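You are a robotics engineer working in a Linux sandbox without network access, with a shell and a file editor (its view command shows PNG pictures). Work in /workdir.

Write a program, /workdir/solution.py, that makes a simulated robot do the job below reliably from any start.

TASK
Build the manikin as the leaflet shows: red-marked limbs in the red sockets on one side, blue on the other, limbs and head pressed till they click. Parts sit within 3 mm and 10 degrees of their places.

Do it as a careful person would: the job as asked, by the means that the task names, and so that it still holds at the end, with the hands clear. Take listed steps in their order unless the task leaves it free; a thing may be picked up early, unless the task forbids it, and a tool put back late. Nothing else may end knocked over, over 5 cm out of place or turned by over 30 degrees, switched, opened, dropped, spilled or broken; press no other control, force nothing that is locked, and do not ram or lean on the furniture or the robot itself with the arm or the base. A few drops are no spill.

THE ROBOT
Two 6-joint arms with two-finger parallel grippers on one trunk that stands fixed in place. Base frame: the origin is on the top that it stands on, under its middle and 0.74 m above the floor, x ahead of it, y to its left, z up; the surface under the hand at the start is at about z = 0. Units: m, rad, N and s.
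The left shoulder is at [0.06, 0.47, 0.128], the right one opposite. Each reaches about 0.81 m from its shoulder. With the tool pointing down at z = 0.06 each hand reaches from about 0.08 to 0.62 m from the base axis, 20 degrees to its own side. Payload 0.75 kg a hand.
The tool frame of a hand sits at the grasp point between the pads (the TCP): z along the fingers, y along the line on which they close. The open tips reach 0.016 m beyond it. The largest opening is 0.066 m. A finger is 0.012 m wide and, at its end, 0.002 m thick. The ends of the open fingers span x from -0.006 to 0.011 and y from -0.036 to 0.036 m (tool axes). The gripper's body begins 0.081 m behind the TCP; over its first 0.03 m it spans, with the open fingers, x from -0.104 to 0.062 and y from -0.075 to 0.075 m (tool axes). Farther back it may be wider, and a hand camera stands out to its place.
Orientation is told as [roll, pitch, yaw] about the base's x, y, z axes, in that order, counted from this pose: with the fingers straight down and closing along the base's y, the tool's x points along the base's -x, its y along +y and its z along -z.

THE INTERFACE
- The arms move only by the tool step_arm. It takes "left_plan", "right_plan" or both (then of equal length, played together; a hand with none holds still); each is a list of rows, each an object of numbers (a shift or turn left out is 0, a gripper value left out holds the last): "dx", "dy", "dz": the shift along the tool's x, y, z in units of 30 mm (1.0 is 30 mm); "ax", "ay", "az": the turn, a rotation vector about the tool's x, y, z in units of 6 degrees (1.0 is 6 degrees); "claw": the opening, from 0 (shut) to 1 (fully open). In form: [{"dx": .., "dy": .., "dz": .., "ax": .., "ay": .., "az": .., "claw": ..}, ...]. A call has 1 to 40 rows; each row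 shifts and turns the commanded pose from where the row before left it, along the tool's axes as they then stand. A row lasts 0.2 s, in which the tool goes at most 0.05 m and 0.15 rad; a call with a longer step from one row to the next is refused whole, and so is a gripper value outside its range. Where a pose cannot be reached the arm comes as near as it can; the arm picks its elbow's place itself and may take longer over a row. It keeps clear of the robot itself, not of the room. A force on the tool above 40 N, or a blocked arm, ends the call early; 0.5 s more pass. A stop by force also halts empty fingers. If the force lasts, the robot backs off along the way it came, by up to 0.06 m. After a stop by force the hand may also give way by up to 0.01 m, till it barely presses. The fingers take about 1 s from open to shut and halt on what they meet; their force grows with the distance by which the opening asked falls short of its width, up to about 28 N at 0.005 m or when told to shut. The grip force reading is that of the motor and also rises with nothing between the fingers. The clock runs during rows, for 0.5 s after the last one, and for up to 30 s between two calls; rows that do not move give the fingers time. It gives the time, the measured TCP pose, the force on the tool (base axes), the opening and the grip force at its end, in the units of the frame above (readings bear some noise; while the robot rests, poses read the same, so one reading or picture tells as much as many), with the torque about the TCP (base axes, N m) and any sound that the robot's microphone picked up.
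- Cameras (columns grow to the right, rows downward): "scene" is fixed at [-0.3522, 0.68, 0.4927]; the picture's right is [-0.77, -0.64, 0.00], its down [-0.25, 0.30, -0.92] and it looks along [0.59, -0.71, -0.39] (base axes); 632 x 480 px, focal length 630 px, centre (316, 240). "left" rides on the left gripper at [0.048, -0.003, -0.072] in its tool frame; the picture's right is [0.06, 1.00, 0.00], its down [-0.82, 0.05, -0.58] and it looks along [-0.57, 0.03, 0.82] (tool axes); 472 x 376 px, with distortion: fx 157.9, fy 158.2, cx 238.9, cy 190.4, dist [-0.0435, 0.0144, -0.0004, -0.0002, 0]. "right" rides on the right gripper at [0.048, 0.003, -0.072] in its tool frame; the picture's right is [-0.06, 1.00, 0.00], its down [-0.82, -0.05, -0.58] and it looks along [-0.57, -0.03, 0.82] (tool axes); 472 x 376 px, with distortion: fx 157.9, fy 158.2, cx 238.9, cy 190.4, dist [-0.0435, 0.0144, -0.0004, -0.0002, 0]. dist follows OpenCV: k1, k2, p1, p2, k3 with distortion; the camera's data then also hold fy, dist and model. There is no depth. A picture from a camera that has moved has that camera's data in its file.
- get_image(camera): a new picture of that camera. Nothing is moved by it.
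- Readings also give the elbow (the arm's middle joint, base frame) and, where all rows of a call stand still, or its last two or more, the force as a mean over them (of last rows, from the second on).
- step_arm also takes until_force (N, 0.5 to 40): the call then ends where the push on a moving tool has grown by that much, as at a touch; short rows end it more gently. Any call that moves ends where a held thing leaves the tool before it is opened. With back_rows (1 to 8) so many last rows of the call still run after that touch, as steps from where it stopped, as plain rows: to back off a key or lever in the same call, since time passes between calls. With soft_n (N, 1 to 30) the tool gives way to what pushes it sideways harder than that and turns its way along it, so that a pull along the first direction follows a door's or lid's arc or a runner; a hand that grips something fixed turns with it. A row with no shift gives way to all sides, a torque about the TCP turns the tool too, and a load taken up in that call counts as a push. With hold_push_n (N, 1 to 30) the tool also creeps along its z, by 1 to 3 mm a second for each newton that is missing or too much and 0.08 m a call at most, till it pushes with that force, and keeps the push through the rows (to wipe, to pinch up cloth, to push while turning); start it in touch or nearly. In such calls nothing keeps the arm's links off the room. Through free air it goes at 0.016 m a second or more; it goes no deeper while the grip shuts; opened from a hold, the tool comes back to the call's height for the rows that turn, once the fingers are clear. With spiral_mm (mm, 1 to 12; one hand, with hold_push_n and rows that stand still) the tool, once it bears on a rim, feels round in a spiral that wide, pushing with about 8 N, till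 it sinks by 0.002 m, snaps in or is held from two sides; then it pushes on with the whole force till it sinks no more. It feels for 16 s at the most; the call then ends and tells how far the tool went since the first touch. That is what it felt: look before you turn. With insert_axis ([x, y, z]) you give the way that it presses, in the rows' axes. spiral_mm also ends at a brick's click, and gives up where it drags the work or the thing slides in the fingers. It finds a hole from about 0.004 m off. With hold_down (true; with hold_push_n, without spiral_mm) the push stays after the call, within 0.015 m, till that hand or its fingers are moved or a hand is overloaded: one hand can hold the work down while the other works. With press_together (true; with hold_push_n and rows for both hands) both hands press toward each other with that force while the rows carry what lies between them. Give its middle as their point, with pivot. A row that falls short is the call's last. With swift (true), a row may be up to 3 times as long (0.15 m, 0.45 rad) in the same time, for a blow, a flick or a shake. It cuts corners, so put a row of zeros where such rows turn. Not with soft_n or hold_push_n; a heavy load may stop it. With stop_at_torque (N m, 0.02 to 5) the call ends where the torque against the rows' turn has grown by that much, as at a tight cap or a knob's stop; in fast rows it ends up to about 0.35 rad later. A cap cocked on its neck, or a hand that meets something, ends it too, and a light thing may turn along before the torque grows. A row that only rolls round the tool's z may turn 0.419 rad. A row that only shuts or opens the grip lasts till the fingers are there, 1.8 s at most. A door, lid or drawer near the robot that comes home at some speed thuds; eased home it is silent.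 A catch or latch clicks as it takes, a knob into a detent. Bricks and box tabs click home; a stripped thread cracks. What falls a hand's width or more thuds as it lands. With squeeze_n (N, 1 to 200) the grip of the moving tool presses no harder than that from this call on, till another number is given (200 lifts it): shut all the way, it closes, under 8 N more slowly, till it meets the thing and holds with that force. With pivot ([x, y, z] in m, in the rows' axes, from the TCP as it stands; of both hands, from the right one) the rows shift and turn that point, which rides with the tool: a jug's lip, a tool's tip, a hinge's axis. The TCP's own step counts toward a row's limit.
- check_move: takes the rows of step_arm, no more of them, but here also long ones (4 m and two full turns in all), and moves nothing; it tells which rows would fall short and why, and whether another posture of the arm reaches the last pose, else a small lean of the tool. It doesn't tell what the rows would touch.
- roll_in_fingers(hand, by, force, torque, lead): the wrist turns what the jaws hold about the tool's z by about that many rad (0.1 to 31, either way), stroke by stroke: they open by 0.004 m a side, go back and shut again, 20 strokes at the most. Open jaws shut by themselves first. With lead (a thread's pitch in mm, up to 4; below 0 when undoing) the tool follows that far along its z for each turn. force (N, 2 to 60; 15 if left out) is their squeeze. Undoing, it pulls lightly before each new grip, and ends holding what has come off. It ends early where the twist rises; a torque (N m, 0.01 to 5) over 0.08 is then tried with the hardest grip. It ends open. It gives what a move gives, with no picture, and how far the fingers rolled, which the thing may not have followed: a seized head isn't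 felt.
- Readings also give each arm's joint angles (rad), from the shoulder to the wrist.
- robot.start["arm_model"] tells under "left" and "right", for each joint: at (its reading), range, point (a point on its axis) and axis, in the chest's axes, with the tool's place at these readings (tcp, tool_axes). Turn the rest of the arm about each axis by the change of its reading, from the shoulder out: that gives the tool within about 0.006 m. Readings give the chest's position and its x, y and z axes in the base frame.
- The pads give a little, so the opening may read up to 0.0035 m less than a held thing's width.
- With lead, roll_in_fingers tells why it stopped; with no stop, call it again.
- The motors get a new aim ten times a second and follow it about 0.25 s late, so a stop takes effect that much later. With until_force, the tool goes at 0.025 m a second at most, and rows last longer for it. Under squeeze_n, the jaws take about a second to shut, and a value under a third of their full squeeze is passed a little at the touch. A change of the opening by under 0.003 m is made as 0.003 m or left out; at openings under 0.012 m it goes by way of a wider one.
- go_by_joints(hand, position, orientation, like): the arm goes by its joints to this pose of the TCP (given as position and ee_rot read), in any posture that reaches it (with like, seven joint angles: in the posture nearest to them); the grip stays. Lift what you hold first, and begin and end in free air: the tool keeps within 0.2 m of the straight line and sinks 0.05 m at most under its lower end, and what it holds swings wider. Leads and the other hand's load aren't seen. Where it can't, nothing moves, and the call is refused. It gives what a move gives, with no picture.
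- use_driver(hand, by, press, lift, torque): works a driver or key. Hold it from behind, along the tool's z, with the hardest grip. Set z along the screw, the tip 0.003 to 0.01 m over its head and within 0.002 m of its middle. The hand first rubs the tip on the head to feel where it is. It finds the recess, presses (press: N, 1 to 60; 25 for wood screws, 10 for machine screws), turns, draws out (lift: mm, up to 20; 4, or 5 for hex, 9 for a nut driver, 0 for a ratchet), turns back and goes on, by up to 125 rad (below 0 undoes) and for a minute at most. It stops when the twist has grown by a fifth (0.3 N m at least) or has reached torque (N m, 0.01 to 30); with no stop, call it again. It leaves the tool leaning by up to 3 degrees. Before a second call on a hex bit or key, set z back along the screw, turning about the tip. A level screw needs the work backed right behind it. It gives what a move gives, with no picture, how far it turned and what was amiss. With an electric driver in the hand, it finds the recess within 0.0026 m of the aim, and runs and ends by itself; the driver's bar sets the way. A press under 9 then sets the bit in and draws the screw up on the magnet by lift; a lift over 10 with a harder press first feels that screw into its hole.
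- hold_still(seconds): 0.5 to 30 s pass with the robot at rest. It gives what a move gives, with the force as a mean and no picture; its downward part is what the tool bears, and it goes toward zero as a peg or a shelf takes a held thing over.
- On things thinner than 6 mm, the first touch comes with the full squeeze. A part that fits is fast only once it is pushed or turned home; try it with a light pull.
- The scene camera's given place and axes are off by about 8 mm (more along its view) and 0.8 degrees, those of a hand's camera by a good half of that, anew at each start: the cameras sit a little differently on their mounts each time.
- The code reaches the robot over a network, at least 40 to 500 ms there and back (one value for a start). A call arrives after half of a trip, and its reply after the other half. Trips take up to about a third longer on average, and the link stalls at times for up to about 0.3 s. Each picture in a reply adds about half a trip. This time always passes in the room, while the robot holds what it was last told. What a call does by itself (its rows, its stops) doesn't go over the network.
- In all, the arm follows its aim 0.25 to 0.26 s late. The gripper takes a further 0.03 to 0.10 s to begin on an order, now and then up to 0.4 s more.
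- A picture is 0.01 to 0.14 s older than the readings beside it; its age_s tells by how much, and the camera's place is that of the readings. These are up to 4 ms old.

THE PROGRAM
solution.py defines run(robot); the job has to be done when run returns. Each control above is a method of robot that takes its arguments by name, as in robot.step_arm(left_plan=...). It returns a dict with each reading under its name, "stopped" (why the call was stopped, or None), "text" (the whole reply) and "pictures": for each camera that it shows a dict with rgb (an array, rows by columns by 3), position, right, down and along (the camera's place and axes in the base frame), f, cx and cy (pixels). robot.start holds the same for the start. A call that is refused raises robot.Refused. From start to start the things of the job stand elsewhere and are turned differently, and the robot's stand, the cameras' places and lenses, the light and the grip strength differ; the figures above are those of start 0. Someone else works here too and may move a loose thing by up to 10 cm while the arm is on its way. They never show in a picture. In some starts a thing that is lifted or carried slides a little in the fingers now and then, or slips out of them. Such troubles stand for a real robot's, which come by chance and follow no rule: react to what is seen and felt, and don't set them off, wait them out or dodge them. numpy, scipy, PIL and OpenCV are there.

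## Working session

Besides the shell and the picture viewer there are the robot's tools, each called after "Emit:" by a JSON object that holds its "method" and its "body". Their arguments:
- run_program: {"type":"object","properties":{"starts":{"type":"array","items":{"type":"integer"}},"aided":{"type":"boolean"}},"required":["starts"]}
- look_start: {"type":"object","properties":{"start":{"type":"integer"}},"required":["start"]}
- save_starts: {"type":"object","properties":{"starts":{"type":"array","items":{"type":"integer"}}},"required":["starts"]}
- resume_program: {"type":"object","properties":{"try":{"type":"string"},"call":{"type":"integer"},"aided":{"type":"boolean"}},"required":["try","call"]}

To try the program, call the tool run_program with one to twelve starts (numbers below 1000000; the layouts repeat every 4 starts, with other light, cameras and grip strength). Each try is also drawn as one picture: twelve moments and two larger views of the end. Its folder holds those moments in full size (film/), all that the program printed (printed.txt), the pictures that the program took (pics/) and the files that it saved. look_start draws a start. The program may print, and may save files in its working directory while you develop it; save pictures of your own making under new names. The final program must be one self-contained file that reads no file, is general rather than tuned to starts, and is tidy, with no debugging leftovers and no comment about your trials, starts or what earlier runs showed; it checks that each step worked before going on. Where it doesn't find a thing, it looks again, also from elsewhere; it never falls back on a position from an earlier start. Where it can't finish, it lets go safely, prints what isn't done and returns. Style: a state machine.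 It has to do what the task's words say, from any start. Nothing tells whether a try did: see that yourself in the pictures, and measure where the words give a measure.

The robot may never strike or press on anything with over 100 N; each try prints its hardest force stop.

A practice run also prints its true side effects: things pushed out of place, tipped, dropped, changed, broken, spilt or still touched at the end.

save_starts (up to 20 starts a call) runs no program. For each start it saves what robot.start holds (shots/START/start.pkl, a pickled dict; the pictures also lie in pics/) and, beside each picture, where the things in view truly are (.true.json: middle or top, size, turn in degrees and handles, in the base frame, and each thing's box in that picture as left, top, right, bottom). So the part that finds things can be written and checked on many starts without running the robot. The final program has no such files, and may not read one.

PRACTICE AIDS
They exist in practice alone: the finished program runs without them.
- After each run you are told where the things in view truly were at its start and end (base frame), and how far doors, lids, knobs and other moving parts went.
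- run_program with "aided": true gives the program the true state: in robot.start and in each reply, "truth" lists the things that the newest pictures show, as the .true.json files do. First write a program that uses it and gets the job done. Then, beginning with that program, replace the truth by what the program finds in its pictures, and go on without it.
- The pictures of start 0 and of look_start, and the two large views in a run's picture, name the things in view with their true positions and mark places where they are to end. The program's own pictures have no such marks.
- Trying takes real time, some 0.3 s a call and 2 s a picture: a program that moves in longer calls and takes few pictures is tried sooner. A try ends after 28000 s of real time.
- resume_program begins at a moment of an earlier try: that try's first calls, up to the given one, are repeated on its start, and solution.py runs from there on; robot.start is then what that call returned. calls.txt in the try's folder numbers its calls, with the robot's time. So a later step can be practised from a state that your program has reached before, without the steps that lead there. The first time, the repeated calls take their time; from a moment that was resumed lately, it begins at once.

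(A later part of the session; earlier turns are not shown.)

```bash
cd /workdir; tail -8 runs/015_start2/out.txt; echo; tail -8 runs/015_start7/out.txt; wc -l src/*.py; cat solution.py
```

```text
-60 24 [-18.1  2.6 -21.6 -0.7  3.9  0.8] [1.5 0.1 3.8] [0.12, 0.09, -0.04]
-60 6 [-4.6 1. -3.6 -0.1 1.2 -0.2] [-1.2  0.1 -4.3] [-0.22, 0.02, -0.05]
0 [-46.14  -0.53   0.11   0.23] 0.3740901168756799 0.19655090725752739
1 [205.2    0.62   0.94  -1.96] 0.49601472001631997 0.7282623634824323
2 [208.72   0.99  -0.75   0.16] 0.6085061209064142 0.9407439798480866
3 [35.64  0.13 -0.75  0.11] 0.5240960012349766 0.8582069523224366
4 [83.36 -0.29  0.24  0.36] 0.342069244970066 0.9145256107040944
5 [-2.44  0.    0.08  0.  ] 0.08754308119830176 0.48866661377107

-60 24 [-16.7 -2. -24.1 -1.2  3.9  0.7] [ 1.2 -1.   2.6] [0.08, 0.08, 0.05]
-60 6 [-3.9 -2.6 -7.1 -0.4 1.1 -0.2] [-0.3 -0.5 -6.8] [-0.18, -0.07, 0.05]
0 [52.63 -0.82  4.01 -0.05] 0.33125743450363865 1.8236093376588445
1 [205.01   0.5  -12.67  -1.13] 0.6008203992962668 1.439064076740184
2 [237.75   0.26   6.48  -0.39] 0.5585618445888798 1.3088583076923213
3 [55.54 -0.38  0.93  0.08] 0.400715148468382 0.608190271993285
4 [107.27   0.81   0.76   0.11] 0.33657890577471367 0.9917753923749321
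5 [-0.13 -0.02  0.02 -0.  ] 0.08148783745762869 0.2801431744293922
  149 src/10_geometry.py
   84 src/15_shapes.py
  109 src/17_models.py
  227 src/20_camera.py
  147 src/25_fit.py
  122 src/30_arm.py
   96 src/35_plan.py
   86 src/40_grasp.py
   38 src/45_look.py
  111 src/50_shop.py
  126 src/70_job.py
 1295 total
import sys; sys.path.insert(0,'/workdir')
from dj import *
import manikin
def run(robot):
    sys.stdout=open('out.txt','w',buffering=1); manikin.STIFFNESS[:]=(100,240,150,55,80,50)
    Arm.move=dj_move; Arm.lean=dj_lean; a=Arm(robot,'right'); D=[]; rng=np.random.default_rng(0)
    def rec():
        T,J=a.chain.jacobian(a.q); D.append((a.goal+a.sag(a.goal)+a.lag-a.q-a.sag(a.q),J.T@np.r_[a.force,a.reply[a.side+'_moment']],a.q))
    a.move(shifted(a.tool,UP*.12),.03); a.move(P(.42,-.45,.3,0,30),.03); a.grip(0)
    for h,t in((0,45),(60,45),(-60,45)):
        T=P(.42,-.5,.05,h,t); a.move(T,.03); a.move(shifted(T,-UP*.015))
        for z in range(20,70,4):
            a.move(shifted(T,-UP*z/1000),.004,touching=True)
            if a.force[2]>10: break
        q=a.q; p=apply(a.tool,(.008,0,.016))
        for f in(6,12,18,24,18,12,6,12,24,6):
            a.lean(q,p,f); rec(); print(h,f,f1(mm(gap(a.tool,a.rig.tool(q)))),a.force,a.reply['right_moment'])
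        a.lean(a.q,p,0); a.move(shifted(T,UP*.03))
    d,t,_=map(np.array,zip(*D))
    for i in range(6):
        A=np.c_[d[:,i],np.kron(np.eye(3),np.ones((10,1)))]; x=np.linalg.lstsq(A,-t[:,i],rcond=None)[0]; print(i,x,np.std(A@x+t[:,i]),np.std(d[:,i])/DEG)
```

```bash
cd /workdir; cat src/10_geometry.py src/15_shapes.py src/17_models.py
```

```text
from collections import namedtuple
from copy import copy
from functools import lru_cache
from itertools import islice, product

import cv2
import numpy as np
from scipy import ndimage, sparse
from scipy.spatial import ConvexHull, cKDTree
from scipy.spatial.transform import Rotation

SIDES = ("left", "right")
DEG = np.pi / 180
UP = np.array([0.0, 0.0, 1.0])
TOOL_DOWN = np.diag([-1.0, 1.0, -1.0])


# ---------------------------------------------------------------- geometry

def rot(vector):
    return cv2.Rodrigues(np.asarray(vector, float))[0]


def rotvec(matrix):
    return Rotation.from_matrix(matrix).as_rotvec()


def pose(position=(0, 0, 0), rotation=np.eye(3)):
    T = np.eye(4)
    T[:3, :3], T[:3, 3] = rotation, position
    return T


def flat_pose(x, y, z, yaw):
    return pose((x, y, z), rot(UP * yaw))


def inv(T):
    return np.linalg.inv(T)


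def apply(T, points):
    return np.asarray(points) @ T[:3, :3].T + T[:3, 3]


def nudged(T, step):
    """T shifted by step[:3] and turned in its place by step[3:], in the outer frame."""
    return pose(T[:3, 3] + step[:3], rot(step[3:]) @ T[:3, :3])


def shifted(T, shift):
    return pose(T[:3, 3] + shift, T[:3, :3])


def gap(A, B):
    """The step that nudges B onto A."""
    return np.r_[A[:3, 3] - B[:3, 3], rotvec(A[:3, :3] @ B[:3, :3].T)]


def between(A, B, share):
    return nudged(A, share * gap(B, A))


def norm(vectors):
    return np.linalg.norm(vectors, axis=-1)


def unit(vectors):
    vectors = np.asarray(vectors, float)
    return vectors / np.maximum(norm(vectors), 1e-12)[..., None]


def wrap(angle):
    return (angle + np.pi) % (2 * np.pi) - np.pi


def bearing(vector):
    return np.arctan2(vector[1], vector[0])


def tilt_of(T):
    return np.arccos(np.clip(T[2, 2], -1, 1))


def aim(heading, tilt, roll=0.0):
    """Tool axes with the fingers swung from straight down towards a heading."""
    return Rotation.from_euler("xyz", [roll, -tilt, heading]).as_matrix() @ TOOL_DOWN


def axes_matrix(axes):
    u, _, vt = np.linalg.svd(np.array(axes, float).T)
    return u @ vt


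class Chain:
    """Kinematics of one arm, in the base frame."""

    def __init__(self, start, side):
        model = start["arm_model"][side]
        chest = pose(np.round(start["chest position"], 3), axes_matrix(start["chest axes"]))
        self.used = [i for i, axis in enumerate(model["axis"]) if any(axis)]
        at, axis, point, limits = (np.array(model[key])[self.used]
                                   for key in ("at", "axis", "point", "range"))
        self.at, self.limits = at, limits
        self.axes, self.points = unit(axis) @ chest[:3, :3].T, apply(chest, point)
        self.tool = chest @ pose(model["tcp"], axes_matrix(model["tool_axes"]))
        self.upright = self.forward(np.zeros(6))

    def forward(self, q):
        """The tool's pose, and a point on each joint's axis with that axis."""
        R, t = np.eye(3), np.zeros(3)
        points, axes = np.empty((6, 3)), np.empty((6, 3))
        for i in range(6):
            points[i], axes[i] = R @ self.points[i] + t, R @ self.axes[i]
            R = R @ rot(self.axes[i] * (q[i] - self.at[i]))
            t = points[i] - R @ self.points[i]
        return pose(t, R) @ self.tool, points, axes

    def jacobian(self, q):
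        T, points, axes = self.forward(q)
        return T, np.vstack([np.cross(axes, T[:3, 3] - points).T, axes.T])

    def solve(self, target, q):
        """Joint angles near q that reach the target, or None."""
        for _ in range(30):
            T, J = self.jacobian(q)
            error = gap(target, T)
            if np.abs(error).max() < 2e-5:
                return q
            step = np.linalg.solve(J.T @ J + 1e-5 * np.eye(6), J.T @ error)
            q = q + step * min(1.0, 0.4 / np.abs(step).max())
        return None

    def postures(self, target):
        """Roughly the joint angles that reach the target with the elbow up, for both ways of the wrist."""
        tool, points, axes = self.upright
        wrist = target[:3, 3] - norm(tool[:3, 3] - points[4]) * target[:3, 2] - points[1]
        upper, fore, span = norm(points[2] - points[1]), norm(points[4] - points[2]), norm(wrist)
        if not 0.1 < span < upper + fore:
            return []
        lean = np.arctan2(norm(wrist[:2]), wrist[2])
        upper_lean = lean - np.arccos((upper ** 2 + span ** 2 - fore ** 2) / (2 * upper * span))
        fore_lean = lean + np.arccos((fore ** 2 + span ** 2 - upper ** 2) / (2 * fore * span))
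        shoulder = upper_lean - np.arctan2(*(points[2] - points[1])[[0, 2]])
        R = (rot(UP * bearing(wrist)) @ rot((0, fore_lean, 0))).T @ target[:3, :3]
        roll, bend, spin = bearing(R[:, 2]), np.arccos(np.clip(R[2, 2], -1, 1)), np.arctan2(R[2, 1], -R[2, 0])
        signs = np.sign(axes.sum(1))
        return [wrap(signs * (bearing(wrist), shoulder, fore_lean - shoulder, roll + flip, bend * np.cos(flip), spin + flip))
                for flip in (0, np.pi)]


# ---------------------------------------------------------------- convex solids

class Solid:
    """A convex body of one material."""

    def __init__(self, vertices, material):
        self.vertices, self.material = np.asarray(vertices, float), material
        hull = ConvexHull(self.vertices)
        self.facets = hull.equations
        self.planes = self.facets[np.unique(self.facets.round(6), axis=0, return_index=True)[1]]
        this, corner = np.nonzero(hull.neighbors > np.arange(len(self.facets))[:, None])
        self.edge_facets = np.c_[this, hull.neighbors[this, corner]]
        self.edges = np.c_[hull.simplices[this, (corner + 1) % 3], hull.simplices[this, (corner + 2) % 3]]
        self.middle = (self.vertices.min(0) + self.vertices.max(0)) / 2
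        self.radius = norm(self.vertices - self.middle).max()

    def distance(self, points):
        """A lower bound of the distance of each point; below zero inside."""
        return (points @ self.planes[:, :3].T + self.planes[:, 3]).max(-1)

    def outline(self, eye, spacing):
        """Points on the outline seen from the eye, an angle of spacing apart, with outward normals."""
        front = (self.facets[:, :3] @ eye + self.facets[:, 3] > 0)[self.edge_facets]
        ends = self.edges[front[:, 0] != front[:, 1]]
        a, b = self.vertices[ends[:, 0]], self.vertices[ends[:, 1]]
        normals = np.cross(unit(a - eye), unit(b - eye))
        spans = norm(normals) / spacing
        normals = unit(normals) * np.sign((normals * (a - self.vertices.mean(0))).sum(1))[:, None]
        total = np.cumsum(spans)
        marks = np.arange(0.5, spans.sum())
        k = np.searchsorted(total, marks)
        share = ((total[k] - marks) / spans[k])[:, None]
        return a[k] + share * (b[k] - a[k]), normals[k]

    def entry(self, eye, directions):
        """How far each unit ray from the eye runs till it enters; infinite if it misses."""
        out = np.full(len(directions), np.inf)
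        near = np.flatnonzero(norm(np.cross(directions, self.middle - eye)) < self.radius)
        if len(near):
            slope = directions[near] @ self.planes[:, :3].T + 1e-12
            run = -(self.planes[:, :3] @ eye + self.planes[:, 3]) / slope
            enter, leave = np.where(slope < 0, run, 0).max(1), np.where(slope > 0, run, np.inf).min(1)
            out[near] = np.where(enter < leave, enter, np.inf)
        return out

    @lru_cache(200)
    def surface(self, spacing):
        """Points that cover the surface."""
        a, b = self.vertices[self.edges[:, 0]], self.vertices[self.edges[:, 1]]
        shares = np.linspace(0, 1, int(norm(b - a).max() / spacing) + 2)[:, None, None]
        axes = [np.arange(low, high + spacing, spacing) for low, high in zip(self.vertices.min(0), self.vertices.max(0))]
        grid = np.stack(np.meshgrid(*axes), -1).reshape(-1, 3)
        heights = grid @ self.planes[:, :3].T + self.planes[:, 3]
        depth = heights.max(1)
        skin = (grid - depth[:, None] * self.planes[heights.argmax(1), :3])[(depth <= 0) & (depth > -spacing)]
        points = np.vstack([(a + shares * (b - a)).reshape(-1, 3), skin])
        return points[np.unique(np.round(points / spacing), axis=0, return_index=True)[1]]


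def loft(rings, at=(0, 0, 0), sides=24):
    """Vertices of a stack of ellipses, each given as (z, radius) or (z, x radius, y radius)."""
    turn = np.arange(sides) * 2 * np.pi / sides
    return np.vstack([np.c_[ring[1] * np.cos(turn), ring[-1] * np.sin(turn), np.full(sides, ring[0])]
                      for ring in rings]) + at


def block(slices, at=(0, 0, 0)):
    """Vertices of a stack of rectangles, each given as (z, half length in x, half length in y)."""
    return np.array([(i * x, j * y, z) for z, x, y in slices for i in (-1, 1) for j in (-1, 1)], float) + at


def ball(centre, radius):
    return loft([(radius * np.sin(a), radius * np.cos(a)) for a in np.linspace(-80, 80, 9) * DEG], centre, 18)


def barrel(start, end, rings):
    """Vertices of a loft along the line from start to end; a ring's z is its share of that line."""
    line = np.subtract(end, start)
    z = unit(line)
    x = unit(np.cross([0, 1, 0], z))
    body = loft([(ring[0] * norm(line), *ring[1:]) for ring in rings], sides=18)
    return body @ np.array([x, np.cross(z, x), z]) + start


# ---------------------------------------------------------------- the shapes of the job, in millimetres
# A part's frame has x towards the manikin's blue side, y towards its back and z up.

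def solids(*pieces):
    return [Solid(np.asarray(vertices) / 1000, material) for vertices, material in pieces]


def patch(x, y, z, half_x, half_y):
    return block([(z - 0.1, half_x, half_y), (z + 0.1, half_x, half_y)], (x, y, 0))


def disc(x, y, z, radius):
    return loft([(z - 0.1, radius), (z + 0.1, radius)], (x, y, 0), 18)


def cuboid(x, y, z):
    return [(a, b, c) for a in x for b in y for c in z]


def peg(half_x, half_y, length):
    return block([(0, half_x, half_y), (1 - length, half_x, half_y), (-length, half_x - 1, half_y - 1)])


def foot():
    turns = np.linspace(0, np.pi / 2, 4)
    return [(side * (8.5 - radius + (radius - inset) * np.cos(a)), y + way * (radius - inset) * np.sin(a), z)
            for y, way, radius in ((-13.2, -1, 6.8), (8.4, 1, 5.6)) for side in (-1, 1) for a in turns
            for z, inset in ((0, 1.2), (1.2, 0), (7.5, 0), (8.7, 1.2))]


def leg_shape(ankle, knee, hip, colour):
    return solids((peg(5.1, 9, 12), "wood"), (foot(), "wood"),
                  (ball(ankle, 6.6), "wood"), (ball(knee, 8.5), "wood"), (ball(hip, 10.9), "wood"),
                  (barrel(ankle, knee, [(0.06, 6), (0.35, 8.5), (0.68, 10.1), (0.92, 8.5)]), "wood"),
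                  (barrel(knee, hip, [(0.08, 8.6), (0.35, 10.9), (0.68, 12.7), (0.88, 10.8)]), "wood"),
                  (disc(0, -11.1, 8.8, 4.4), colour))


def arm_shape(shoulder, elbow, wrist, tip, colour):
    return solids((peg(3.3, 3.9, 14.5), "wood"), (loft([(0, 6.9), (4.8, 6.9)], sides=18), colour),
                  (ball(shoulder, 9.5), "wood"), (ball(elbow, 6.4), "wood"), (ball(wrist, 5), "wood"),
                  (barrel(shoulder, elbow, [(0.15, 7.1), (0.38, 8.1), (0.65, 7.3), (0.93, 5.9)]), "wood"),
                  (barrel(elbow, wrist, [(0.07, 5.9), (0.3, 7.3), (0.62, 6.4), (0.94, 4.6)]), "wood"),
                  (barrel(wrist, tip, [(0.1, 4.1), (0.45, 6.9), (1, 3.2)]), "wood"))


def holder_shape(post):
    return solids((block([(0, 75, 35), (20, 75, 35)]), "holder"),
                  (block([(20, 8.8, 11.9), (105, 8.8, 11.9)], (post, 0, 0)), "holder"))


SHAPES = {
    "stand": solids((loft([(0, 69.9), (16.5, 69.9), (19.5, 66.9)], sides=48), "base"),
                    (loft([(19.5, 3.2), (154, 3.2)], sides=12), "metal"),
                    (loft([(154, 5.7), (160, 5.7)], sides=18), "metal"),
                    (block([(160, 2.5, 2.5), (295, 2.5, 2.5), (297, 1.2, 1.2)]), "metal"),
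                    (patch(-19.4, -4.5, 19.5, 4.8, 8.8), "hole"), (patch(34.1, -12.6, 19.5, 4.8, 8.8), "hole"),
                    (disc(-18.8, -37.7, 19.5, 5), "red"), (disc(33.8, -45.9, 19.5, 5), "blue")),
    "red holder": holder_shape(-40),
    "blue holder": holder_shape(40),
    "red leg": leg_shape((0, 5.9, 14.6), (0.4, 2.9, 72.1), (0.7, 3.5, 127.9), "red"),
    "blue leg": leg_shape((-0.1, 6.2, 15.3), (-4.3, -6.4, 74.5), (-15.7, 12.9, 128.4), "blue"),
    "pelvis": solids((loft([(0, 28.1, 18), (4.5, 32.3, 20.2), (17.6, 31, 19.4), (32, 23.8, 14.8)]), "wood"),
                     (patch(0, 0, 32, 2.5, 2.5), "hole")),
    "waist": solids((loft([(0, 12.8), (4.7, 16.6), (9, 17.3), (13.3, 16.6), (18, 12.8)]), "wood"),
                    (disc(0, 0, 18, 3.3), "hole")),
    "chest": solids((loft([(0, 24.5, 12.2), (16, 33.8, 17.2), (30.5, 40.1, 20.6), (43, 43.4, 21.5)]), "wood"),
                    (loft([(43, 20.8, 20.7), (50, 21, 19.6), (55, 18.1, 16.7), (58, 9.1, 9.8)]), "wood"),
                    (disc(-33.1, 0, 43, 9.9), "red"), (disc(33.1, 0, 43, 9.9), "blue"), (patch(0, 0, 58, 2.5, 2.5), "hole")),
    "neck": solids((loft([(0, 8.3), (2.7, 9.9), (12.3, 10.1), (15, 8.8)]), "wood"), (disc(0, 0, 15, 3.3), "hole")),
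    "head": solids((loft([(0, 10.3), (5, 13.4), (13, 15.8), (22, 16.4), (30, 14.8), (36, 10.3), (40, 2.4)]), "wood")),
    "red arm": arm_shape((-2, -0.8, 9.8), (-50.3, -0.3, 30.8), (-60.9, 0.1, 76.7), (-58.6, -0.4, 103.5), "red"),
    "blue arm": arm_shape((8.5, -1.7, 9.6), (52.7, 1.1, -17), (48.9, -10.1, -63.5), (46.2, -17.3, -88.8), "blue"),
}

# The hand in its tool frame; a finger as it stands when shut, on the side of +y.
FINGER = solids((cuboid((-0.5, 10), (0.5, 2.5), [16]) + cuboid((-20, 21), (5.5, 22), [-41]), "robot"),
                (cuboid((-20, 21), (5.5, 22), [-41]) + cuboid((-27, 32), (7, 25), (-52, -62))
                 + cuboid((-20, 23), (7, 25), [-81]), "robot"))
PALM = solids((cuboid((-22, 26), (-75, 75), (-105, -80)), "robot"),
              (cuboid((-38, 31), (-28, 28), (-165, -90)), "robot"),
              (cuboid((-106, -38), (-22, 22), (-140, -84)), "robot"))
HAND_CAMERA = solids((cuboid((26, 62), (-12, 12), (-92, -68)), "robot"))
TRUNK = solids((loft([(0, 48), (55, 48), (110, 38)]), "robot"),
               (barrel((0, 0, 80), (-260, 0, 700), [(0, 24), (1, 24)]), "robot"))


class Thing:
    """Solids that move as one, and where they are believed to be."""

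    def __init__(self, name, shape, where=None, spacing=0.004):
        self.name, self.solids, self.pose, self.spacing = name, shape, where, spacing

    def at(self, where):
        return Thing(self.name, self.solids, where, self.spacing)

    def skin(self):
        """Points all over it, in its own frame."""
        return np.vstack([solid.surface(self.spacing) for solid in self.solids])


def finger_poses(opening):
    return [pose((0, sign * opening / 2, 0), np.diag([1, sign, 1])) for sign in (1, -1)]


def hand_things(tool, opening):
    return [Thing("finger", FINGER, tool @ T, 0.008) for T in finger_poses(opening)] + [Thing("palm", PALM, tool, 0.012)]
```

```bash
cd /workdir; cat src/20_camera.py src/25_fit.py
```

```text
# ---------------------------------------------------------------- pictures and calibration

class Rig:
    """An arm with its camera: what the readings say, and how the truth differs from that."""

    def __init__(self, start, side):
        self.side = side
        self.chain = Chain(start, side)
        self.told_mount = inv(self.chain.tool) @ told_pose(start["pictures"][side])
        self.limits = self.chain.limits + (0.06, -0.06)
        self.limits[2, 0] = 0.55        # the elbow stays bent
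        self.errors = np.zeros(12)      # six joint offsets, then the camera's shift and turn

    def tool(self, q):
        return self.chain.forward(q + self.errors[:6])[0]

    def mount(self):
        return nudged(self.told_mount, self.errors[6:])

    def solve(self, target, q):
        """The joint readings at which the tool truly is at the target, or None."""
        q = self.chain.solve(target, q + self.errors[:6])
        return q - self.errors[:6] if q is not None and self.allows(q - self.errors[:6]) else None

    def allows(self, q):
        return ((self.limits[:, 0] < q) & (q < self.limits[:, 1])).all()

    def postures(self, target):
        return [q for q in (q - self.errors[:6] for q in self.chain.postures(target)) if self.allows(q)]

    def camera_jacobian(self, q):
        """How the camera's pose changes with the twelve errors."""
        T, points, axes = self.chain.forward(q + self.errors[:6])
        eye, R = (T @ self.mount())[:3, 3], T[:3, :3]
        J = np.zeros((6, 12))
        J[:3, :6], J[3:, :6] = np.cross(axes, eye - points).T, axes.T
        J[:3, 6:9], J[3:, 9:] = R, R
        return J


def told_pose(picture):
    return pose(picture["position"], axes_matrix([picture[k] for k in ("right", "down", "along")]))


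class View:
    """One picture of a hand camera."""

    def __init__(self, picture, rig, q, opening):
        self.rig, self.opening = rig, opening
        self.rgb = np.asarray(picture["rgb"], np.uint8)
        self.size = np.array(self.rgb.shape[1::-1])
        self.focal = np.array([picture["f"], picture.get("fy", picture["f"])])
        self.centre = np.array([picture["cx"], picture["cy"]]) - 0.5
        self.dist = np.array(picture.get("dist", np.zeros(5)), float)
        exact = rig.chain.solve(told_pose(picture) @ inv(rig.told_mount), q)
        self.q = q if exact is None else exact
        red, green, blue = np.moveaxis(self.rgb.astype(np.float32), -1, 0)
        self.colour = np.dstack([(red + green + blue) / 3, 1.5 * (red - green), green - blue])
        self.cast, self.maps, self.robot = np.zeros(2), {}, []
        self.place()

    def place(self):
        self.tool = self.rig.tool(self.q)
        self.pose = self.tool @ self.rig.mount()

    def pixels(self, points):
        """Pixel places of points given in the camera's frame."""
        depth = np.maximum(points[..., 2], 0.2 * norm(points[..., :2]) + 1e-6)
        x, y = points[..., 0] / depth, points[..., 1] / depth
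        k1, k2, p1, p2, k3 = self.dist
        r = x * x + y * y
        s = np.minimum(r, 4.0)
        radial = 1 + s * (k1 + s * (k2 + s * k3))
        return np.stack([x * radial + 2 * p1 * x * y + p2 * (r + 2 * x * x),
                         y * radial + 2 * p2 * x * y + p1 * (r + 2 * y * y)], -1) * self.focal + self.centre

    def project(self, points):
        return self.pixels(apply(inv(self.pose), points))

    def contains(self, points, margin=5):
        local = apply(inv(self.pose), points)
        pixels = self.pixels(local)
        return (local[..., 2] > 0.01) & (pixels > margin).all(-1) & (pixels < self.size - 1 - margin).all(-1)

    def rays(self, pixels):
        """Directions of pixels in the camera's frame."""
        flat = ((np.asarray(pixels, float) - self.centre) / self.focal).reshape(-1, 1, 2)
        flat = cv2.undistortPoints(flat, np.eye(3), self.dist)[:, 0]
        return unit(np.c_[flat, np.ones(len(flat))])


def finger_outlines(view):
    """The outlines of the hand's own fingers in its picture."""
    to_camera = inv(view.rig.mount())
    return [cv2.convexHull(view.pixels(apply(to_camera @ T, solid.surface(0.008))).astype(np.float32))[:, 0]
            for T in finger_poses(view.opening) for solid in FINGER]


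def find_features(view):
    mask = np.full(view.rgb.shape[:2], 255, np.uint8)
    for corners in finger_outlines(view):
        cv2.fillConvexPoly(mask, np.round(corners).astype(np.int32), 0)
    mask = cv2.erode(mask, np.ones((17, 17), np.uint8))
    sift = cv2.SIFT_create(1200, contrastThreshold=0.012, enable_precise_upscale=True)
    points, looks = sift.detectAndCompute(cv2.cvtColor(view.rgb, cv2.COLOR_RGB2GRAY), mask)
    if len(points) < 10:
        return None
    pixels = np.array([point.pt for point in points])
    return pixels, view.rays(pixels), np.sqrt(looks / looks.sum(1, keepdims=True))


def match_features(first, second):
    """Index pairs of features that look alike and agree on one camera motion."""
    likeness = first[2] @ second[2].T
    best = likeness.argmax(1)
    top = -np.partition(-likeness, 1, axis=1)[:, :2]
    mutual = likeness.argmax(0)[best] == np.arange(len(best))
    i = np.flatnonzero(mutual & (1 - top[:, 0] < 0.6 * (1 - top[:, 1])))
    if len(i) < 15:
        return []
    a, b = (rays[:, :2] / rays[:, 2:] for rays in (first[1][i], second[1][best[i]]))
    agree = cv2.findEssentialMat(a, b, np.eye(3), cv2.RANSAC, 0.999, 0.005)[1]
    if agree is None or agree.sum() < 15:
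        return []
    i = i[agree[:, 0] > 0]
    return list(zip(i, best[i]))


def feature_tracks(views):
    """Sightings of points that show in several views: view index, point index, pixel, ray."""
    features = [find_features(view) for view in views]
    parent = {}

    def root(key):
        while parent.setdefault(key, key) != key:
            key = parent[key]
        return key

    for i, view in enumerate(views):
        for j in range(i):
            if features[i] and features[j] and view.pose[:3, 2] @ views[j].pose[:3, 2] > 0.4:
                for a, b in match_features(features[i], features[j]):
                    parent[root((i, a))] = root((j, b))
    groups = {}
    for key in list(parent):
        groups.setdefault(root(key), []).append(key)
    tracks = [g for g in groups.values() if 3 <= len(g) == len({i for i, _ in g})]
    return [np.array(column) for column in zip(*[
        (i, n, features[i][0][k], features[i][1][k]) for n, track in enumerate(tracks) for i, k in track])]


def calibrate(views, rigs):
    """Finds the rigs' errors by bundle adjustment; gives the number of sightings that fit."""
    columns = feature_tracks(views)
    if not columns:
        return 0
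    seen_by, point, pixels, rays = columns
    cameras = np.array([view.pose for view in views])
    n_views, n_points, n_seen = len(views), point.max() + 1, len(point)
    first = np.unique(point, return_index=True)[1]
    anchors = cameras[seen_by[first], :3, 3]
    directions = np.einsum("nij,nj->ni", cameras[seen_by[first], :3, :3], rays[first])
    groups = [np.flatnonzero(seen_by == i) for i in range(n_views)]

    def misses(offsets):
        local = np.einsum("nji,nj->ni", cameras[seen_by, :3, :3], offsets)
        out = np.empty((n_seen, 2))
        for view, group in zip(views, groups):
            out[group] = view.pixels(local[group]) - pixels[group]
        return out

    def offsets_at(nearness):
        return directions[point] + nearness[point, None] * (anchors[point] - cameras[seen_by, :3, 3])

    trials = np.array([0.1, 0.3, 0.6, 1, 1.5, 2, 3, 4, 6, 8])
    costs = [np.bincount(point, np.minimum(norm(misses(offsets_at(np.full(n_points, t)))), 40)) for t in trials]
    nearness = trials[np.argmin(costs, 0)]

    n_free = 6 * n_views + 12 * len(rigs)
    wobble = np.r_[[0.0003] * 3, [0.06 * DEG] * 3]
    spread = np.tile(np.r_[[2 * DEG] * 6, [0.005] * 3, [0.6 * DEG] * 3], len(rigs))
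    lines = np.arange(2 * n_seen).reshape(-1, 2, 1)

    def blocks(values, index, width):
        places = index[:, None, None] * values.shape[2] + np.arange(values.shape[2])
        line, place = np.broadcast_arrays(lines, places)
        return sparse.csr_matrix((values.ravel(), (line.ravel(), place.ravel())), (2 * n_seen, width))

    for scale in np.repeat([8, 4, 2, 1, 0.5, 0.4], 4):
        offsets = offsets_at(nearness)
        miss = misses(offsets)
        weight = (norm(miss) < 5 * scale) / np.sqrt(1 + (norm(miss) / scale) ** 2) / 0.4
        slope = np.stack([misses(offsets + 1e-6 * e) - miss for e in np.eye(3)], -1) * 1e6 * weight[:, None, None]
        across = unit(np.cross(directions, [0.3, 0.2, 1.0]))
        across = np.stack([across, np.cross(directions, across)], -1)
        baseline = anchors[point] - cameras[seen_by, :3, 3]
        A = blocks(np.concatenate([-slope * nearness[point, None, None], np.cross(slope, offsets[:, None])], -1),
                   seen_by, n_free)
        B = blocks(slope @ np.concatenate([across[point], baseline[..., None]], -1), point, 3 * n_points)
        residual = (miss * weight[:, None]).ravel()
        D = (B.T @ B + sparse.diags(np.tile([9, 9, 0.25], n_points))).tobsr((3, 3))
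        D.data = np.linalg.inv(D.data)
        AB = A.T @ B
        H = (A.T @ A - AB @ D @ AB.T).toarray()
        g = A.T @ residual - AB @ (D @ (B.T @ residual))

        ties, slack = np.zeros((6 * n_views, n_free)), np.zeros(6 * n_views)
        for i, view in enumerate(views):
            rows, at = slice(6 * i, 6 * i + 6), 6 * n_views + 12 * rigs.index(view.rig)
            ties[rows, rows] = np.diag(1 / wobble)
            ties[rows, at:at + 12] = -view.rig.camera_jacobian(view.q) / wobble[:, None]
            slack[rows] = gap(cameras[i], view.pose) / wobble
        H += ties.T @ ties + np.diag(np.r_[np.zeros(6 * n_views), spread ** -2])
        g += ties.T @ slack + np.r_[np.zeros(6 * n_views), np.concatenate([r.errors for r in rigs]) / spread ** 2]

        step = -np.linalg.solve(H, g)
        moves = -(D @ (B.T @ residual + AB.T @ step)).reshape(-1, 3)
        directions = directions + np.einsum("nij,nj->ni", across, moves[:, :2])
        nearness = np.clip(nearness + moves[:, 2], -0.1, 15)
        for rig, change in zip(rigs, step[6 * n_views:].reshape(-1, 12)):
            rig.errors = rig.errors + change
        for i, view in enumerate(views):
            cameras[i] = nudged(cameras[i], step[6 * i:6 * i + 6])
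            view.place()
    return int((norm(misses(offsets_at(nearness))) < 1).sum())


# ---------------------------------------------------------------- fitting shapes to pictures

# Colour of each material as log(red / green) and log(green / blue), then the spread of each.
COLOURS = {"wood": (0.14, 0.30, 0.11, 0.15), "holder": (0.33, 0.38, 0.15, 0.2), "base": (0.33, 0.2, 0.17, 0.15),
           "metal": (0.0, 0.04, 0.1, 0.1)}


VIEW_SPREAD = np.r_[[0.0007] * 3, [0.12 * DEG] * 3]       # how well a camera's pose is known
Fit = namedtuple("Fit", "pose score count")
FITS = 0.15     # the share of an outline that lies on edges if the thing is there


def likeness(view, material):
    """For each pixel, from 0 to 1, how much it looks like the material."""
    if material not in view.maps:
        logs = np.log(cv2.GaussianBlur(view.rgb.astype(np.float32), (0, 0), 0.6) + 10)
        a, b = logs[..., 0] - logs[..., 1] - view.cast[0], logs[..., 1] - logs[..., 2] - view.cast[1]
        if material in COLOURS:
            a0, b0, sa, sb = COLOURS[material]
            like = np.exp(-0.25 * (((a - a0) / sa) ** 2 + ((b - b0) / sb) ** 2) ** 2)
        else:
            like = {"red": 2.5 * (a - b - 0.1), "blue": -2.0 * (a + b) + 0.4, "hole": 0.9 * (4.9 - logs[..., 0])}[material]
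        view.maps[material] = np.clip(like, 0, 1).astype(np.float32)
    return view.maps[material]


def sample(image, pixels):
    pixels = np.asarray(pixels, np.float32)
    return cv2.remap(image, pixels[..., 0], pixels[..., 1], cv2.INTER_LINEAR, borderMode=cv2.BORDER_REPLICATE)


def visible_outline(view, thing, scene, spacing=2.5):
    """The outline that should show in the view: points and normals in the thing's frame, and solid numbers."""
    pixel = 1 / view.focal[0]
    eye = apply(inv(thing.pose), view.pose[:3, 3])
    pieces = [solid.outline(eye, spacing * pixel) for solid in thing.solids]
    points, normals = (np.vstack(column) for column in zip(*pieces))
    index = np.concatenate([np.full(len(piece[0]), i) for i, piece in enumerate(pieces)])
    keep = view.contains(apply(thing.pose, points))
    points, normals, index = points[keep], normals[keep], index[keep]
    materials = np.array([solid.material for solid in thing.solids])[index]
    depth, rays = norm(points - eye), unit(points - eye)
    keep = np.ones(len(points), bool)
    for other in scene + view.robot:
        T = inv(other.pose) @ thing.pose
        origin = apply(T, eye)
        beside, within = (unit(rays + k * pixel * normals) @ T[:3, :3].T for k in (1.5, -1.5))
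        for i, solid in enumerate(other.solids):
            live = keep & ~((index == i) & (other is thing))
            run = solid.entry(origin, beside[live])
            hidden = np.where(materials[live] == solid.material, np.isfinite(run), run < depth[live] - 0.004)
            keep[live] = ~hidden & (solid.entry(origin, within[live]) > depth[live] - 0.004)
    return points[keep], normals[keep], index[keep]


def find_edges(view, points, normals, materials, reach):
    """Edges along the normal of each outline point: its pixel and normal, their offsets and merits."""
    pixels = view.project(points)
    local = view.project(points + 1e-4 * np.cross(normals, unit(points - view.pose[:3, 3]))) - pixels
    along = unit(local)
    across = along[:, ::-1] * (1, -1)
    across *= np.sign(((view.project(points + 1e-4 * normals) - pixels) * across).sum(1))[:, None]
    steps = np.arange(-reach - 2, reach + 2.1, 0.5)
    line = pixels[:, None] + steps[:, None] * across[:, None]
    colour = sum(sample(view.colour, line + k * along[:, None]) for k in (-1, 0, 1)) / 3
    slope = norm(colour[:, 2:] - colour[:, :-2]) / (colour[:, 1:-1, 0] + 25)
    like = np.empty(line.shape[:2], np.float32)
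    for material in set(materials):
        like[materials == material] = sample(likeness(view, material), line[materials == material])
    before, here, after = slope[:, 2:-4], slope[:, 3:-3], slope[:, 4:-2]
    inside, outside = np.maximum(like[:, :-8], like[:, 2:-6]), like[:, 8:]
    merit = ((here >= before) & (here > after)) * here / (here + 0.08) * np.clip(inside - 0.7 * outside, 0, 1)
    offsets = steps[4:-4] + 0.25 * np.clip((after - before) / np.maximum(2 * here - before - after, 1e-6), -1, 1)
    return pixels, across, offsets, merit


def pick_edges(offsets, merit, moved, width):
    """The likeliest edge of each line once the outline has moved: its distance and weight."""
    distance = offsets - moved[:, None]
    vote = merit * np.exp(-0.5 * (distance / width) ** 2)
    rows, best = np.arange(len(vote)), vote.argmax(1)
    return distance[rows, best], vote[rows, best]


def outline_lines(view, thing, scene, reach):
    """For the thing's outline in a view: how each point moves with the thing, and the edges across it."""
    points, normals, index = visible_outline(view, thing, scene)
    if len(points) < 4:
        return None
    points, normals = apply(thing.pose, points), normals @ thing.pose[:3, :3].T
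    materials = np.array([solid.material for solid in thing.solids])[index]
    pixels, across, offsets, merit = find_edges(view, points, normals, materials, reach)
    slope = np.stack([((view.project(points + 1e-6 * e) - pixels) * across).sum(1) * 1e6 for e in np.eye(3)], 1)
    return points, slope, offsets, merit


def fit(guesses, views, scene, widths=(3, 1.5, 1, 0.8)):
    """Lays the outlines of things on their edges, while each view may give a little.

    A guess is a thing, the spread of its pose, and the point (in its frame) about which it may turn.
    Gives for each its new pose, the share of its outline that lies on edges, and that outline's number of points.
    """
    things, views = [guess[0].at(guess[0].pose) for guess in guesses], [copy(view) for view in views]
    spread = np.concatenate([guess[1] for guess in guesses] + [VIEW_SPREAD] * len(views))
    drift = np.zeros(len(spread))
    for turn, width in enumerate(widths):
        reach, columns = int(3 * width + 1) + (6 if turn == 0 else 0), []
        pivots = [apply(thing.pose, guess[2]) for thing, guess in zip(things, guesses)]
        for (i, thing), (k, view) in product(enumerate(things), enumerate(views, len(things))):
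            lines = outline_lines(view, thing, scene + things, reach)
            if lines:
                points, slope = lines[:2]
                J = np.zeros((len(points), len(spread)))
                J[:, 6 * i:6 * i + 6] = np.c_[slope, np.cross(points - pivots[i], slope)]
                J[:, 6 * k:6 * k + 6] = -np.c_[slope, np.cross(points - view.pose[:3, 3], slope)]
                columns.append((J, *lines[2:], np.full(len(J), i)))
        if not columns:
            return [Fit(guess[0].pose, 0.0, 0) for guess in guesses]
        J, offsets, merit, owner = (np.concatenate(column) for column in zip(*columns))
        step = np.zeros(len(spread))
        if turn == 0:
            for i in set(owner):
                own = slice(6 * i, 6 * i + 6)
                step[own] = best_guess(J[owner == i, own], merit[owner == i], spread[own], reach)
            width = width / 1.5
        for _ in range(5):
            distance, weight = pick_edges(offsets, merit, J @ step, width)
            step = step + np.linalg.solve((J.T * weight) @ J + np.diag(spread ** -2.0),
                                          J.T @ (weight * distance) - (drift + step) / spread ** 2)
        drift += step
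        for body, pivot, change in zip(things + views, pivots + [view.pose[:3, 3] for view in views], step.reshape(-1, 6)):
            body.pose = nudged(pose(pivot), change) @ pose(-pivot) @ body.pose
    votes = pick_edges(offsets, merit, J @ step, 1.0)[1]
    return [Fit(thing.pose, votes[owner == i].sum() / (np.sum(owner == i) + 5), np.sum(owner == i)) for i, thing in enumerate(things)]


def best_guess(J, merit, spread, reach):
    """Of many random steps within the spread, the one that puts most of the outline near edges."""
    some = slice(None, None, max(1, len(J) // 400))
    steps = np.random.default_rng(0).normal(size=(1500, 6)) * np.linspace(0, 1.3, 1500)[:, None]
    places = np.arange(merit.shape[1])
    votes = (merit[some, :, None] * np.exp(-0.5 * ((places[:, None] - places) / 3) ** 2)).max(1)
    columns = np.round(2 * ((steps * spread) @ J[some].T + reach)).astype(int) + 1
    gains = np.pad(votes, ((0, 0), (1, 1)))[np.arange(len(votes)), np.clip(columns, 0, len(places) + 1)].mean(1)
    return steps[np.argmax(gains - 0.002 * (steps ** 2).sum(1))] * spread
```

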